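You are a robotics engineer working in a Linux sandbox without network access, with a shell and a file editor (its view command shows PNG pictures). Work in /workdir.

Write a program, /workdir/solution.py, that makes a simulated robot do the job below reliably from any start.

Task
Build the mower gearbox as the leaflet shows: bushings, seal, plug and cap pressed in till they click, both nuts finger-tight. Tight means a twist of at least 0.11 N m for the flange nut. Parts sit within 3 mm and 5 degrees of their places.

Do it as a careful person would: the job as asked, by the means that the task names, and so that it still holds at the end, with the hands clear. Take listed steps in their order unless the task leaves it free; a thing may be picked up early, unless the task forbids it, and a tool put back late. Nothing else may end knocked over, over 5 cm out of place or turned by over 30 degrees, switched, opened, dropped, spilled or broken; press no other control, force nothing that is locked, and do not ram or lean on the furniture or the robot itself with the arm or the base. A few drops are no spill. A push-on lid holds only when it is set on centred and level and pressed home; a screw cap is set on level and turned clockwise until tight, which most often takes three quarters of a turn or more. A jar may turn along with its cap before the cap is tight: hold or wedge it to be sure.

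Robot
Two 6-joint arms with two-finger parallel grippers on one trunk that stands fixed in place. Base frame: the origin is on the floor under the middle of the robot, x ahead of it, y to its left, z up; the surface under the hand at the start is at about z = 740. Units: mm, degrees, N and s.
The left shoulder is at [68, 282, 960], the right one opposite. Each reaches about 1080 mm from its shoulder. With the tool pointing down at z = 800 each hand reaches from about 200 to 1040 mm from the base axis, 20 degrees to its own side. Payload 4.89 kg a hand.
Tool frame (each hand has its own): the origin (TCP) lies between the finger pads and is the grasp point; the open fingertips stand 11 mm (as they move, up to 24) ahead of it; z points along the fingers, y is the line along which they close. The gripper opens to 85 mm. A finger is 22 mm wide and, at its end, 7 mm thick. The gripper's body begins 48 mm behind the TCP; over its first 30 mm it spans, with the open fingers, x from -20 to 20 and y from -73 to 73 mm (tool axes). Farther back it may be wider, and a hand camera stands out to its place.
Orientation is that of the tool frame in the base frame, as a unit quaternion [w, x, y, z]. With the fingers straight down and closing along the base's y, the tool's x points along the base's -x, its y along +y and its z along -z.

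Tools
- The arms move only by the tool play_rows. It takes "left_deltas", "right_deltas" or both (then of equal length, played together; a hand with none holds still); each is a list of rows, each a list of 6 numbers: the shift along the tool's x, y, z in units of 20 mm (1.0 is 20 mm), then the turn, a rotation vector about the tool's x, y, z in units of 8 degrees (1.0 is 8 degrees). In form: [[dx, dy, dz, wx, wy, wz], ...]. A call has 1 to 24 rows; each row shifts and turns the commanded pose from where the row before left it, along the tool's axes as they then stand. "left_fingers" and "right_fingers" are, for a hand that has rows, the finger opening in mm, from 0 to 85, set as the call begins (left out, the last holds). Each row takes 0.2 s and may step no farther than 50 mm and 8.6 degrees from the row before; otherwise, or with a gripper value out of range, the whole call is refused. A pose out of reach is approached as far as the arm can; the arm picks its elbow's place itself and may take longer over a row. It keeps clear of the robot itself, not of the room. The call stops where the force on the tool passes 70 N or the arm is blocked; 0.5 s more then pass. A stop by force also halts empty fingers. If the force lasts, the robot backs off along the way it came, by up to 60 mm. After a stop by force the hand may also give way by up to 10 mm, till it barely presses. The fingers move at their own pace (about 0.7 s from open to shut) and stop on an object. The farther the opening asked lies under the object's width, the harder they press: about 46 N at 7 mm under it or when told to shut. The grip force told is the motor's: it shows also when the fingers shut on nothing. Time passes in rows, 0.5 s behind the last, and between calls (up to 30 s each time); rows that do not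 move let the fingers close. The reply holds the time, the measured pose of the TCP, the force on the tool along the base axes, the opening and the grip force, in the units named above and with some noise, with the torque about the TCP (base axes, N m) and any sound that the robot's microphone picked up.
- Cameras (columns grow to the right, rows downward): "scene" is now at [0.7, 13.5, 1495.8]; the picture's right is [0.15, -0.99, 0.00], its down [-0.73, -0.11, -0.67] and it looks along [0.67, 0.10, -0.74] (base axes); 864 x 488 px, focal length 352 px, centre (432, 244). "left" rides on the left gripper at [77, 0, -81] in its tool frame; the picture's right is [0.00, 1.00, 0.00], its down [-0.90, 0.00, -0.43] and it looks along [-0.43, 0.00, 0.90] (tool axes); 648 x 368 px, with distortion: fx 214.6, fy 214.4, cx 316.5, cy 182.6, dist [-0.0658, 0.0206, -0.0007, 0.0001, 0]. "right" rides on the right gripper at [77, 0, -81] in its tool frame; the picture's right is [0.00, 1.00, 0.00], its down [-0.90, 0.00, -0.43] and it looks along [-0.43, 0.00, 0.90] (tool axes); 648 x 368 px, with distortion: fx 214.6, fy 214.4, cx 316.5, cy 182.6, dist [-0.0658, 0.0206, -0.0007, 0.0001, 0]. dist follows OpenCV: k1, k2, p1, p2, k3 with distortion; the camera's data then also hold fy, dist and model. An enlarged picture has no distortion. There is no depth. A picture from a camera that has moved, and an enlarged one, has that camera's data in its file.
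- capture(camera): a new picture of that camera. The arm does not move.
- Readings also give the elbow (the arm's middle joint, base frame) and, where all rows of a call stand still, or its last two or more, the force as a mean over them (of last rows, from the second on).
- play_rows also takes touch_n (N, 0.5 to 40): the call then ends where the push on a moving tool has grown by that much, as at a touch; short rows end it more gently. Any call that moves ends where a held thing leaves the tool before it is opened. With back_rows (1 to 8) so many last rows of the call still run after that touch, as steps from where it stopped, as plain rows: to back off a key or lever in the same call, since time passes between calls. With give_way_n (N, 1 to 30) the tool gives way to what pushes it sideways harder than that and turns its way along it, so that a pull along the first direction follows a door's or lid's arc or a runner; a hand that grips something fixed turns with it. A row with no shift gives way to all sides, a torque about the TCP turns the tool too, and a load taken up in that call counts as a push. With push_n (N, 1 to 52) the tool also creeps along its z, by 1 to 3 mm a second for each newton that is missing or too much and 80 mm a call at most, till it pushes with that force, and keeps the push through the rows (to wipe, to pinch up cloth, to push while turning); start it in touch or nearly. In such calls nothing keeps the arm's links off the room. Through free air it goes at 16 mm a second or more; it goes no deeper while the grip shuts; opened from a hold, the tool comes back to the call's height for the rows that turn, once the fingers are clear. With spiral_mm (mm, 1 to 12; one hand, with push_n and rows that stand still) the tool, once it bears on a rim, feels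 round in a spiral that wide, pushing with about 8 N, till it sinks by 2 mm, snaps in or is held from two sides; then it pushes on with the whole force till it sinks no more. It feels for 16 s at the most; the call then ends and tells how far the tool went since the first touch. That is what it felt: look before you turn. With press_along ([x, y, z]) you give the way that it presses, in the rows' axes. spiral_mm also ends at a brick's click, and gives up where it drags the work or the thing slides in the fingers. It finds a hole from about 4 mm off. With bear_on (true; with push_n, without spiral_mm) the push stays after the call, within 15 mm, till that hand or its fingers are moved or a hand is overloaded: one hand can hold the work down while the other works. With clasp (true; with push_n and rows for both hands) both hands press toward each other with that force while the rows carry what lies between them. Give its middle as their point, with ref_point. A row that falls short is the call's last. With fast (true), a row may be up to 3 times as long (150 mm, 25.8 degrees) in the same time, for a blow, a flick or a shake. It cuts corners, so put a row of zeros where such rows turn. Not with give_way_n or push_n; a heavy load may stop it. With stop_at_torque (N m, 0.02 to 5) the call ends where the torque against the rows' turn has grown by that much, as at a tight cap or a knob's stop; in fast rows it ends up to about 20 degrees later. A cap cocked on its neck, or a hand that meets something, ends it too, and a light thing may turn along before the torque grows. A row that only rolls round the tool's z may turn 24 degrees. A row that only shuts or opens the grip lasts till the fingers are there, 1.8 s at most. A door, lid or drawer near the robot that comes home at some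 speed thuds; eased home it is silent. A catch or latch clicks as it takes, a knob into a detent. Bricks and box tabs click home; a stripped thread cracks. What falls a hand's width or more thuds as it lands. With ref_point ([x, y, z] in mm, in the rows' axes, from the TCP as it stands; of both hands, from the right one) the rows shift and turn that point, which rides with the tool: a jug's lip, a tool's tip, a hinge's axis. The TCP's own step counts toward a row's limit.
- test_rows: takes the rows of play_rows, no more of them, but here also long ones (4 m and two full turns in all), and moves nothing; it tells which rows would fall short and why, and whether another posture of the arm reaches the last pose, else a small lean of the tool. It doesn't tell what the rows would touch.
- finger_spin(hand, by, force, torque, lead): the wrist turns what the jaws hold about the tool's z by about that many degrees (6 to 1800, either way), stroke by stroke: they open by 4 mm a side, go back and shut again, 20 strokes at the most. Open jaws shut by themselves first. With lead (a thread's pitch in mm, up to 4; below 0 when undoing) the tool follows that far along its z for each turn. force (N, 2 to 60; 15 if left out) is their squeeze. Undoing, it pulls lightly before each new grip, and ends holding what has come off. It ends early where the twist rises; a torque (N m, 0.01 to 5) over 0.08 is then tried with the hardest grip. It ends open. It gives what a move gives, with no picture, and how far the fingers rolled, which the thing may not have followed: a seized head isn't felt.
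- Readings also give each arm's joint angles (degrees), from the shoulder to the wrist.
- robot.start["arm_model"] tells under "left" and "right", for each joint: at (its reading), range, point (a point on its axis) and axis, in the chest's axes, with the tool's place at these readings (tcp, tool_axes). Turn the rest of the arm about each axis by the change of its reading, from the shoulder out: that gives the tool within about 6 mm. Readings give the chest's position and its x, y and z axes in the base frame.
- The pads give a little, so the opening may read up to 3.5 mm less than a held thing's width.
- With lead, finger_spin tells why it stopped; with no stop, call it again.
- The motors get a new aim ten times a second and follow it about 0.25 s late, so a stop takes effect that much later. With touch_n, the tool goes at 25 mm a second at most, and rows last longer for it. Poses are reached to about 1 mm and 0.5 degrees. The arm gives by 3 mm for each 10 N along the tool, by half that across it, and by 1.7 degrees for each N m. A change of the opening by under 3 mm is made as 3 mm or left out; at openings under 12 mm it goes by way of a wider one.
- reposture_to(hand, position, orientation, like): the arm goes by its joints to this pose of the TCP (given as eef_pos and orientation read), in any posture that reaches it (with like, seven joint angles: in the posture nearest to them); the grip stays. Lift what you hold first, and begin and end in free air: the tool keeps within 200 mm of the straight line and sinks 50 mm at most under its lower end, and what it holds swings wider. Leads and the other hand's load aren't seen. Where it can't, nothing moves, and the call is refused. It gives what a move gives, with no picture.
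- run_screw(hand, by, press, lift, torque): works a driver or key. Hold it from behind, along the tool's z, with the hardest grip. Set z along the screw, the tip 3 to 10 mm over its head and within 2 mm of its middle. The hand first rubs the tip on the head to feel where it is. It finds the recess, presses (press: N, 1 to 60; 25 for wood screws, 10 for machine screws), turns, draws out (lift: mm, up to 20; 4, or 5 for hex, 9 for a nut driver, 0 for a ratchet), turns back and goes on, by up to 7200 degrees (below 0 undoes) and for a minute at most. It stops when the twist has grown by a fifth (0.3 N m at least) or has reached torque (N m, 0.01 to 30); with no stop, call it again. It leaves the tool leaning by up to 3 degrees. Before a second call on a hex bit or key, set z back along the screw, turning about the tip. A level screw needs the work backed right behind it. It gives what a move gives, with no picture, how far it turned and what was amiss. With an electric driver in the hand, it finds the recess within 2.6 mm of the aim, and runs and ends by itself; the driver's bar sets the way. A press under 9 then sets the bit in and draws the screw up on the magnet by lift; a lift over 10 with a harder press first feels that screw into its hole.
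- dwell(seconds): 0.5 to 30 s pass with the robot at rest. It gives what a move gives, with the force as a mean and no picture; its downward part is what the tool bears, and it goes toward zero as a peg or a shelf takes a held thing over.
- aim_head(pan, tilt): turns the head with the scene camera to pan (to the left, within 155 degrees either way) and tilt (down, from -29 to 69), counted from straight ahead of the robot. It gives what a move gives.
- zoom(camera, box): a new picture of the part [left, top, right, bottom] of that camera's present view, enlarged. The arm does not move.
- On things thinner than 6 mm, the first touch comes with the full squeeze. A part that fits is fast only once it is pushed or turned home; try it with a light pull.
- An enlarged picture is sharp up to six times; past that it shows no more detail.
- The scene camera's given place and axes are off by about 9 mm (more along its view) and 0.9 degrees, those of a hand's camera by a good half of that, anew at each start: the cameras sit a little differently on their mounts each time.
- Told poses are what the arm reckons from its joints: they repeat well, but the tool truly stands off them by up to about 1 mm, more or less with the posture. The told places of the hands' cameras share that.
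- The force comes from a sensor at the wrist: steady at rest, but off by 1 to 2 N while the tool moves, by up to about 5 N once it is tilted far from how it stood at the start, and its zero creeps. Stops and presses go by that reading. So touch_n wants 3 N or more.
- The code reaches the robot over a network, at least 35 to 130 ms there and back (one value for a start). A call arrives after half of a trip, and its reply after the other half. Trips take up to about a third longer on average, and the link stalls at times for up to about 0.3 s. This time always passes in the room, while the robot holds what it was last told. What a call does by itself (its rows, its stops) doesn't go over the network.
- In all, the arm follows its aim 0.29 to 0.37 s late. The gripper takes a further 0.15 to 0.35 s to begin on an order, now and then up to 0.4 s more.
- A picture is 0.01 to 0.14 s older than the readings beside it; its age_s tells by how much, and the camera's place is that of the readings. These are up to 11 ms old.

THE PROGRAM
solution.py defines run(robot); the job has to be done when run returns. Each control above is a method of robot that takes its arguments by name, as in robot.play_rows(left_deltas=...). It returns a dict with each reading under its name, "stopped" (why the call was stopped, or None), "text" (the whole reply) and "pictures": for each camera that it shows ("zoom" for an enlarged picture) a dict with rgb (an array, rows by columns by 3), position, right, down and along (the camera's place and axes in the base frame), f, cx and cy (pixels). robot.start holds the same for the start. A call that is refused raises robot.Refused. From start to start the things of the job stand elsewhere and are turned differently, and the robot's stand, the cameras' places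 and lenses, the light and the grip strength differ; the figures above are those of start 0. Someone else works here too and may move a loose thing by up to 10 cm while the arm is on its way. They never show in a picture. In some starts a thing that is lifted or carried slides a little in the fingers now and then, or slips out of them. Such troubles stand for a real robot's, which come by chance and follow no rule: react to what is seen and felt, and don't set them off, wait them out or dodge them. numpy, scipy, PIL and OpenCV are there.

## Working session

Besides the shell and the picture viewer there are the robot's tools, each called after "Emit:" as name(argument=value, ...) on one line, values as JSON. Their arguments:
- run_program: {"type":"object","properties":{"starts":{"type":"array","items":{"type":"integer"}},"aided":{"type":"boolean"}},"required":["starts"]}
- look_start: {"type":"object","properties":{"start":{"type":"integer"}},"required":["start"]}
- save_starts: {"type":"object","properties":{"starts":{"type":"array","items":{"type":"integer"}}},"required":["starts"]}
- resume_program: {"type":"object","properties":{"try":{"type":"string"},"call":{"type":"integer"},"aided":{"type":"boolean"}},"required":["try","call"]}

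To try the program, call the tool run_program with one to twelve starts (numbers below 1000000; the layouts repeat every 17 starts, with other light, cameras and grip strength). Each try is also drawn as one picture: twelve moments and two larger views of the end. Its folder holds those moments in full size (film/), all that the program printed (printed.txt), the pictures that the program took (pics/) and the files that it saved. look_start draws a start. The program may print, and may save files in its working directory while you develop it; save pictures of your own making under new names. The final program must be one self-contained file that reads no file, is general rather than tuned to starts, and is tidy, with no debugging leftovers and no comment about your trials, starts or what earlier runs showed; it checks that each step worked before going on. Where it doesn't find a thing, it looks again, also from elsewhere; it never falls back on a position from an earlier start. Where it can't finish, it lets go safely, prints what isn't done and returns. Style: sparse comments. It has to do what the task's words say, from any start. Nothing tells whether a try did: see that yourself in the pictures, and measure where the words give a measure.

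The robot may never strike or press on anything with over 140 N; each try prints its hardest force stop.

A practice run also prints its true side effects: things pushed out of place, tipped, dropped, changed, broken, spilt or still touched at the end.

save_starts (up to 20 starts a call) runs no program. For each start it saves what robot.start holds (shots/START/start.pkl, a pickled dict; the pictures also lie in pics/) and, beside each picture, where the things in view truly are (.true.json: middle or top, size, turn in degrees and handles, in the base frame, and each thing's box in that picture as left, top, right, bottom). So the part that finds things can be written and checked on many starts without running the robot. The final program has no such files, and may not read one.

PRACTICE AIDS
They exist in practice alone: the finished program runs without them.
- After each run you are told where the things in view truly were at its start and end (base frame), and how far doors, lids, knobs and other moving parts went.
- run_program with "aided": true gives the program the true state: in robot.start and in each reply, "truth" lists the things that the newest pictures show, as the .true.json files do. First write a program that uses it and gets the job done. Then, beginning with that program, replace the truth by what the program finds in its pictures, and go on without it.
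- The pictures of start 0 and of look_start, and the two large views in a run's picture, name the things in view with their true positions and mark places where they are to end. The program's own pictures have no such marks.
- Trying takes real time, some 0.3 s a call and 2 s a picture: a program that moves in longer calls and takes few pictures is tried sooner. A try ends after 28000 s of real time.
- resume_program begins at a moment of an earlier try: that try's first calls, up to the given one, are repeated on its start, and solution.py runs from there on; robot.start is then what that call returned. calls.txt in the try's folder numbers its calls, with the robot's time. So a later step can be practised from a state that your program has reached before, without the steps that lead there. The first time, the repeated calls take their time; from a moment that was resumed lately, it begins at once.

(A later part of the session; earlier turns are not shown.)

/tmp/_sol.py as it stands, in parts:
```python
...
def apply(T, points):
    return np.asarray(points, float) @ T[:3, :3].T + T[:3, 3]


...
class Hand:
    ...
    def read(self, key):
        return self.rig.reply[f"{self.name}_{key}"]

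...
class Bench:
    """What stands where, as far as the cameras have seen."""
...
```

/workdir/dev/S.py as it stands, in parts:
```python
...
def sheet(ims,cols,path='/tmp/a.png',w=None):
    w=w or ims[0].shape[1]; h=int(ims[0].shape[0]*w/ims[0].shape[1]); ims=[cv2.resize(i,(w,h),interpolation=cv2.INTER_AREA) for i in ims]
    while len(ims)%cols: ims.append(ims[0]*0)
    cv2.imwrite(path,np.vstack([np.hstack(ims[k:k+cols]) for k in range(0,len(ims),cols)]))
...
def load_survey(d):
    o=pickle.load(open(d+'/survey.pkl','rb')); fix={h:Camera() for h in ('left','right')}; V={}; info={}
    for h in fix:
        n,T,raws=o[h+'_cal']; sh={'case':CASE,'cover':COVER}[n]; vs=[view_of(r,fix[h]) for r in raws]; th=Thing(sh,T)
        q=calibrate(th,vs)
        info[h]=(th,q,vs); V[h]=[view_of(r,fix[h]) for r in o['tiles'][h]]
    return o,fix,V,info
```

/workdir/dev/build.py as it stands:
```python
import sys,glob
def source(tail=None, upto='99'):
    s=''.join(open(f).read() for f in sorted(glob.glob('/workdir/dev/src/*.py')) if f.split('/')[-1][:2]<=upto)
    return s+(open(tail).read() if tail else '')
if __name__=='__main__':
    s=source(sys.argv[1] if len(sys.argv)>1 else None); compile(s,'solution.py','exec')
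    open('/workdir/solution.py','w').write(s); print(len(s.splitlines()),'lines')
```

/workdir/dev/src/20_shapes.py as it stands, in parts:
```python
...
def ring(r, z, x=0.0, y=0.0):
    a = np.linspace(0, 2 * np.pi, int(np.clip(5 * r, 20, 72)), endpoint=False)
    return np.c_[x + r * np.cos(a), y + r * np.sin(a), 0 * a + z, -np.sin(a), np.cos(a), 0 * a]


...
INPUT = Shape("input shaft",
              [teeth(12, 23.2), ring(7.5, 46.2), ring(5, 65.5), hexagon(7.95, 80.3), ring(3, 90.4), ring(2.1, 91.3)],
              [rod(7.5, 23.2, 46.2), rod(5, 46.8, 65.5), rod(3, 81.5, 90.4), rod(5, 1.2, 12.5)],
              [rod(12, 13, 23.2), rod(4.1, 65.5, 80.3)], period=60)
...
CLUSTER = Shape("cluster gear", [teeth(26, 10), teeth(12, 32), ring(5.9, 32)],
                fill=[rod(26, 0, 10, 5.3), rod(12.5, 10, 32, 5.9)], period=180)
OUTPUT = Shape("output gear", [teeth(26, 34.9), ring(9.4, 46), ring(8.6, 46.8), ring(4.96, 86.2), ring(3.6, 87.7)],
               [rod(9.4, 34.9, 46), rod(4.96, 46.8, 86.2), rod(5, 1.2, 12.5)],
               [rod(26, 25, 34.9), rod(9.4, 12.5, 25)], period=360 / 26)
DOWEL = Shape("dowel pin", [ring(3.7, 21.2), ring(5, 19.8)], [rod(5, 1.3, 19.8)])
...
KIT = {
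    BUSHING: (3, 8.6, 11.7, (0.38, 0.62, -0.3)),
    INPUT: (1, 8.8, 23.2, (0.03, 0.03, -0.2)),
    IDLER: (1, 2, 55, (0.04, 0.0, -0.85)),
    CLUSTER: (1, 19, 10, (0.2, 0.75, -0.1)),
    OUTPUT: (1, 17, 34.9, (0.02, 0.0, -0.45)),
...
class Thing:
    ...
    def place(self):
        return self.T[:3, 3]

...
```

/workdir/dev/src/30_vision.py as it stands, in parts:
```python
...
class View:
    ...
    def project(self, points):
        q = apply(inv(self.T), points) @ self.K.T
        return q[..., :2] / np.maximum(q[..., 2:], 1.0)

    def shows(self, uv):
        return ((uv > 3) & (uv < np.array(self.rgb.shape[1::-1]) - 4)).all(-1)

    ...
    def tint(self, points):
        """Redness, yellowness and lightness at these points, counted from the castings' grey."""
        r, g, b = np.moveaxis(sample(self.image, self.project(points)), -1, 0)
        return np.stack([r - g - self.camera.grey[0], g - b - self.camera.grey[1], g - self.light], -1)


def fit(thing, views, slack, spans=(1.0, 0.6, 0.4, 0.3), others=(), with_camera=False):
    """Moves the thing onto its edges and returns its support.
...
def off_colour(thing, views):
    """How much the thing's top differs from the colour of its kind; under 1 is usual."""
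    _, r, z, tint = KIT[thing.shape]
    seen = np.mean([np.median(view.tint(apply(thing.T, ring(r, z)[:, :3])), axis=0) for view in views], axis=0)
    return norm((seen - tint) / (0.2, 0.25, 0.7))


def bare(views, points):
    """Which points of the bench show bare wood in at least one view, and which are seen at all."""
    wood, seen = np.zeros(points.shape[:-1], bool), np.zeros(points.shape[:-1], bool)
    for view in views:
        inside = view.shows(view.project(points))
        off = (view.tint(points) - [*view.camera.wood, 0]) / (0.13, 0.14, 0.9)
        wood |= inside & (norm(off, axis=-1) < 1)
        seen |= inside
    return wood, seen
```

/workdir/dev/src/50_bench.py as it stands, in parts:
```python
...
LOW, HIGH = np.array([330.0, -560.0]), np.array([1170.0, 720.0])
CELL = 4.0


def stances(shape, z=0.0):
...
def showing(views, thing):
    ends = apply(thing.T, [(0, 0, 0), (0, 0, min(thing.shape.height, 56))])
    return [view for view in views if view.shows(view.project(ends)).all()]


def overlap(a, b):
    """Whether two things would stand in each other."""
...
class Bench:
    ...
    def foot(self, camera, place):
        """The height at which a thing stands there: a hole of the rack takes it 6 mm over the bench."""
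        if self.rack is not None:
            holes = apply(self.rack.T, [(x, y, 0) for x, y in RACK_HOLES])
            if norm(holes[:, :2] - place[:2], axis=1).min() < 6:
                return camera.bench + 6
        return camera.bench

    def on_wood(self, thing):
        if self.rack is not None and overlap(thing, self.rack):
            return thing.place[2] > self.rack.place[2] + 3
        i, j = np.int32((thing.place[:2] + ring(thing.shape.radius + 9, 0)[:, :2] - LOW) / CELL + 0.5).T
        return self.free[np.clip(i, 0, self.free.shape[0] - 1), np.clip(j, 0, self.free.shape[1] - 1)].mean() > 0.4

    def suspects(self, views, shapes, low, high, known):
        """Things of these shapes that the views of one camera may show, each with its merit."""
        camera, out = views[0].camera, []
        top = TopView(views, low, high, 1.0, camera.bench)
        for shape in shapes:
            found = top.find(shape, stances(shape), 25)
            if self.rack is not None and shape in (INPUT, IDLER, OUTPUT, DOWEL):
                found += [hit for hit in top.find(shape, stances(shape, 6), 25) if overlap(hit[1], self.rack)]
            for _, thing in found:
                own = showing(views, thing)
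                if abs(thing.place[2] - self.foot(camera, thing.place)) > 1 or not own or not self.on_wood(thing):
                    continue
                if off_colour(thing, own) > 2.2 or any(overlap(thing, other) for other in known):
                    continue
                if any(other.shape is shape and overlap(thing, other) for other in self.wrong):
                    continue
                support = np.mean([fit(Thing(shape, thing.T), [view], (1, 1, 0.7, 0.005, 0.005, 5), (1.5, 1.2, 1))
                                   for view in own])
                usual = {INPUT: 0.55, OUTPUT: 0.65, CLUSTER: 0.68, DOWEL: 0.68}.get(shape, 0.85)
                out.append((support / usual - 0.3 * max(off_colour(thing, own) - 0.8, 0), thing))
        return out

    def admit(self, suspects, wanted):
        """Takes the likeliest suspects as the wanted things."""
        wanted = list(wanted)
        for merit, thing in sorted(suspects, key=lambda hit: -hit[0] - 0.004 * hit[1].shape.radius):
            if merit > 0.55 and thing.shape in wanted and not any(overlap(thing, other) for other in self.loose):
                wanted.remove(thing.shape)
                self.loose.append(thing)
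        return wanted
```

View /tmp/a.png

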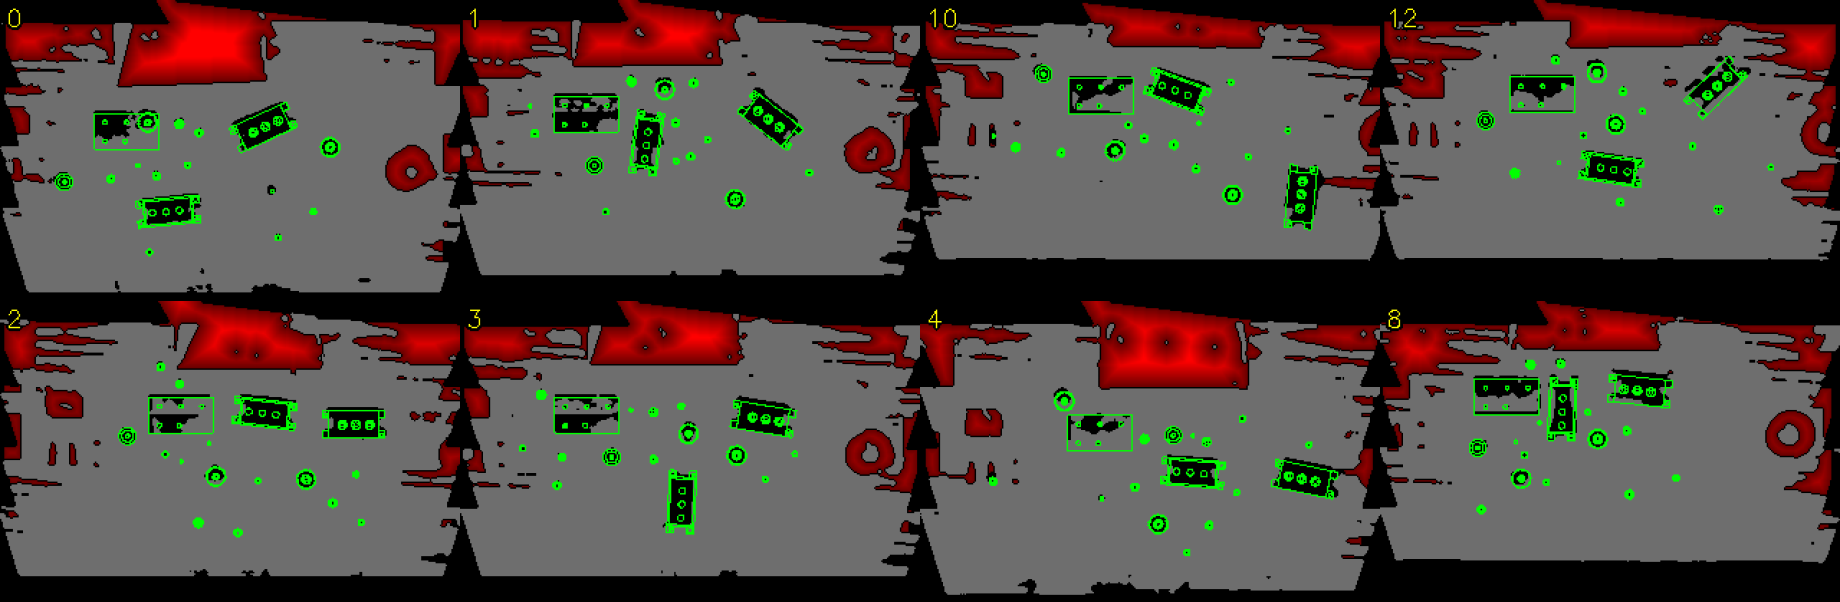

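```bash
cd /workdir; cat > /tmp/t10.py <<'EOF'
exec(open('/workdir/dev/S.py').read())
ims=[]
for s in (0,4,12,8):
    o,fix,V,info=load_survey(f'runs/009_start{s}'); B=Bench()
    for h in V:
        t=np.vstack([v.tint(B.cells)[v.shows(v.project(B.cells))] for v in V[h]])
        H=np.histogram2d(t[:,1],t[:,0],bins=200,range=[[-.2,.8],[-.2,.8]])[0]; im=cv2.applyColorMap(np.uint8(np.log1p(H)*35),cv2.COLORMAP_JET)
        for sh in KIT: a,b,_=KIT[sh][3]; cv2.circle(im,(int((a+.2)*200),int((b+.2)*200)),2,(255,255,255),-1)
        ims.append(im)
sheet(ims,4,w=360)
EOF
python3 /tmp/t10.py
```

```text
(no output)
```

View /tmp/a.png

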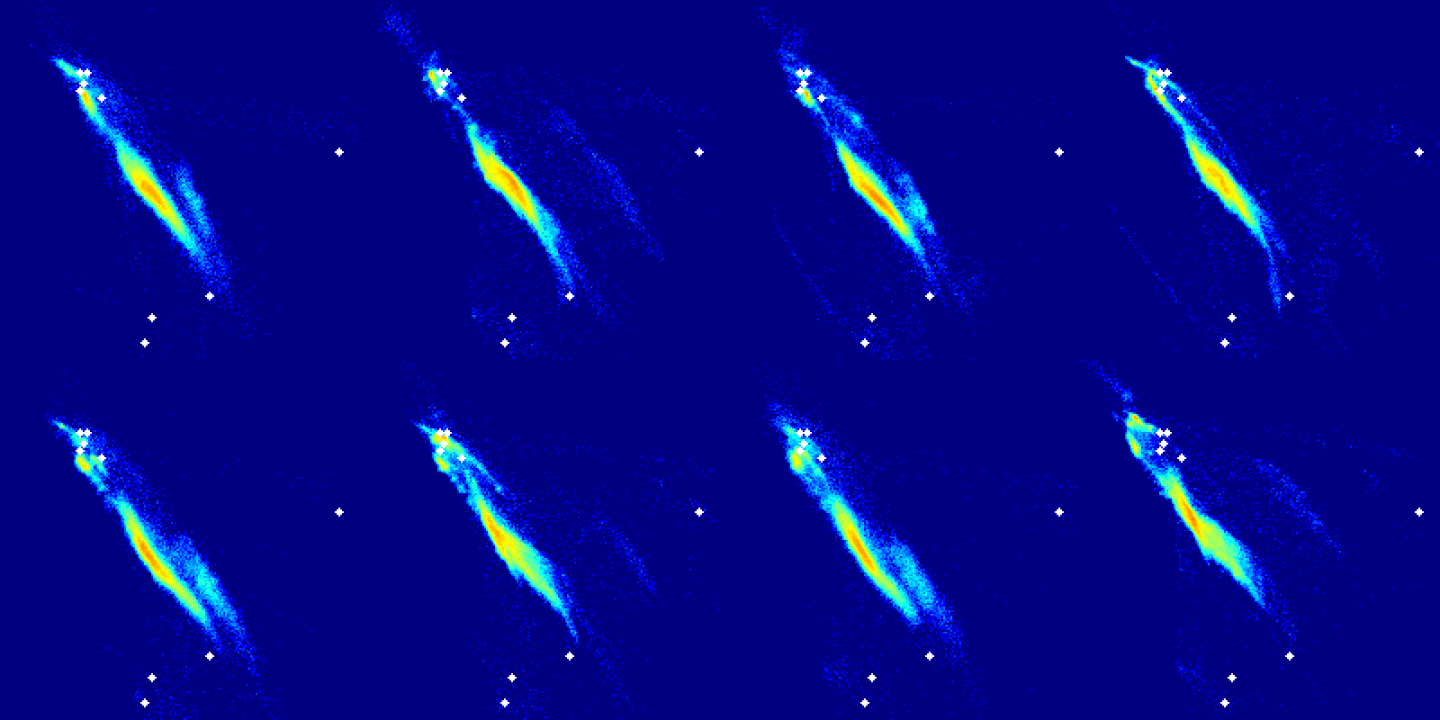

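```bash
cd /workdir; python3 - <<'EOF'
p='dev/src/30_vision.py'; s=open(p).read()
s=s.replace('''        off = (view.tint(points) - [*view.camera.wood, 0]) / (0.13, 0.14, 0.9)
        wood |= inside & (norm(off, axis=-1) < 1)
''','''        tint, (a, b) = view.tint(points), view.camera.wood
        along, across = tint @ (a, b, 0) / (a * a + b * b), tint @ (b, -a, 0) / np.hypot(a, b)
        wood |= inside & (along > 0.55) & (along < 1.9) & (np.abs(across) < 0.065) & (np.abs(tint[..., 2]) < 0.85)
''')
s=s.replace('''    seen = np.mean([np.median(view.tint(apply(thing.T, ring(r, z)[:, :3])), axis=0) for view in views], axis=0)
    return norm((seen - tint) / (0.2, 0.25, 0.7))
''','''    seen = [np.median(view.tint(apply(thing.T, ring(r, z)[:, :3])), axis=0) for view in views]
    return np.mean(norm(np.subtract(seen, tint) / (0.2, 0.25, 0.7), axis=1))
''')
open(p,'w').write(s)
p='dev/src/50_bench.py'; s=open(p).read()
s=s.replace('''    def on_wood(self, thing):
        if self.rack is not None and overlap(thing, self.rack):
            return thing.place[2] > self.rack.place[2] + 3
        i, j = np.int32((thing.place[:2] + ring(thing.shape.radius + 9, 0)[:, :2] - LOW) / CELL + 0.5).T
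        return self.free[np.clip(i, 0, self.free.shape[0] - 1), np.clip(j, 0, self.free.shape[1] - 1)].mean() > 0.4
''','''    def on_wood(self, thing, views):
        """The share of bare wood round a thing."""
        if self.rack is not None and overlap(thing, self.rack):
            return float(thing.place[2] > self.rack.place[2] + 3)
        wood, seen = bare(views, thing.place + ring(thing.shape.radius + 7, 0)[:, :3])
        return wood.sum() / max(seen.sum(), 1)
''')
a=s.index("                own = showing(views"); b=s.index("    def admit")
s=s[:a]+'''                own = showing(views, thing)
                if not own or abs(thing.place[2] - self.foot(camera, thing.place)) > 1:
                    continue
                doubt = 0.3 * max(off_colour(thing, own) - 0.7, 0) + max(0.85 - self.on_wood(thing, own), 0)
                if doubt > 0.5 or any(overlap(thing, other) for other in known):
                    continue
                fits = [Thing(shape, thing.T) for _ in own]
                support = np.mean([fit(t, [view], (1, 1, 0.7, 0.005, 0.005, 5), (1.5, 1.2, 1)) for t, view in zip(fits, own)])
                doubt += 0.1 * max(np.ptp([t.place[:2] for t in fits], axis=0).max() - 1, 0)
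                out.append((support / USUAL.get(shape, 0.85) - doubt, thing))
        return out

'''+s[b:]
s=s.replace("key=lambda hit: -hit[0] - 0.004 * hit[1].shape.radius","key=lambda hit: -hit[0] + 0.4 * (hit[1].shape is DOWEL)")
s=s.replace("CELL = 4.0\n","CELL = 4.0\nUSUAL = {INPUT: 0.55, OUTPUT: 0.65, CLUSTER: 0.68, DOWEL: 0.68}\n")
open(p,'w').write(s)
EOF
python3 /tmp/t5.py
```

```text
case 0.48 0.97; cover 0.58 0.90; rack 0.45 0.66; start 0 missing [] unconfirmed [('push cap', [464.0, 302.0]), ('dowel pin', [773.0, 427.0])] 5.4 s
     bushi 0.97|0.58 input 0.77|0.27 idler 0.94|0.81 clust 0.80|-0.06 outpu 0.98|0.11 dowel 1.02|0.88 flang 0.88|0.58 vent  1.00|0.38 oil s 1.10|0.56 pulle 1.05|0.33 push  1.09|0.00
case 0.59 0.94; cover 0.65 0.86; rack 0.61 0.87; start 1 missing [] unconfirmed [('push cap', [577.0, 313.0]), ('dowel pin', [818.0, 428.0])] 5.6 s
     bushi 0.93|0.68 input 0.89|0.25 idler 0.94|0.73 clust 1.00|-0.07 outpu 0.85|0.24 dowel 0.91|0.89 flang 0.88|0.53 vent  1.03|0.39 oil s 1.06|0.61 pulle 1.06|0.31 push  1.07|0.00
case 0.50 0.90; cover 0.62 0.93; rack 0.60 0.91; start 10 missing [] unconfirmed [('push cap', [819.0, 138.0]), ('input shaft', [757.0, 452.0])] 5.6 s
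     bushi 0.86|0.68 input 0.62|0.39 idler 1.00|0.74 clust 0.82|-0.12 outpu 1.02|0.27 dowel 1.09|0.92 flang 0.87|0.59 vent  1.12|0.64 oil s 1.09|0.53 pulle 1.07|0.14 push  1.09|0.00
case 0.45 0.89; cover 0.55 0.83; rack 0.58 0.92; start 12 missing [] unconfirmed [('push cap', [790.0, 152.0]), ('dowel pin', [924.0, 207.0])] 5.5 s
     bushi 0.73|0.72 input 1.00|0.28 idler 0.89|0.53 clust 0.81|-0.08 outpu 0.81|0.27 dowel 0.70|0.63 flang 0.96|0.58 vent  1.06|0.51 oil s 1.06|0.55 pulle 1.01|0.06 push  1.14|0.00
case 0.51 0.91; cover 0.57 0.91; rack 0.60 0.88; start 2 missing [] unconfirmed [('push cap', [740.0, 258.0]), ('dowel pin', [819.0, 219.0])] 5.6 s
     bushi 0.90|0.57 input 1.18|0.53 idler 1.02|0.71 clust 0.69|-0.15 outpu 0.86|0.26 dowel 1.03|1.01 flang 0.70|0.56 vent  1.02|0.65 oil s 1.08|0.61 pulle 1.05|0.15 push  1.05|0.00
case 0.50 0.87; cover 0.64 0.83; rack 0.58 0.85; start 3 missing ['bushing'] unconfirmed [('push cap', [757.0, 543.0]), ('idler shaft', [735.0, 439.0]), ('dowel pin', [818.0, 426.0])] 5.8 s
     bushi 0.95|0.89 input 1.00|0.19 idler 0.95|0.83 clust 0.65|-0.09 outpu 0.91|0.27 dowel 0.89|0.88 flang 0.94|0.51 vent  1.00|0.41 oil s 1.10|0.62 pulle 1.00|0.15 push  1.12|0.00
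case 0.51 0.91; cover 0.52 0.86; rack 0.58 0.88; start 4 missing [] unconfirmed [('push cap', [839.0, -179.0]), ('dowel pin', [770.0, 221.0])] 5.7 s
     bushi 0.94|0.74 input 1.05|0.51 idler 1.00|0.98 clust 1.00|-0.12 outpu 0.97|0.25 dowel 1.11|1.13 flang 0.94|0.65 vent  0.99|0.71 oil s 1.10|0.55 pulle 1.05|0.22 push  1.05|0.00
case 0.57 0.92; cover 0.65 0.86; rack 0.60 0.91; start 8 missing [] unconfirmed [('vent plug', [857.0, 139.0])] 5.5 s
     bushi 0.92|0.58 input 0.89|0.30 idler 0.93|0.93 clust 1.00|-0.09 outpu 0.94|0.31 dowel 0.95|0.93 flang 0.94|0.59 vent  1.05|0.36 oil s 1.07|0.47 pulle 1.01|0.20 push  1.05|0.00
```

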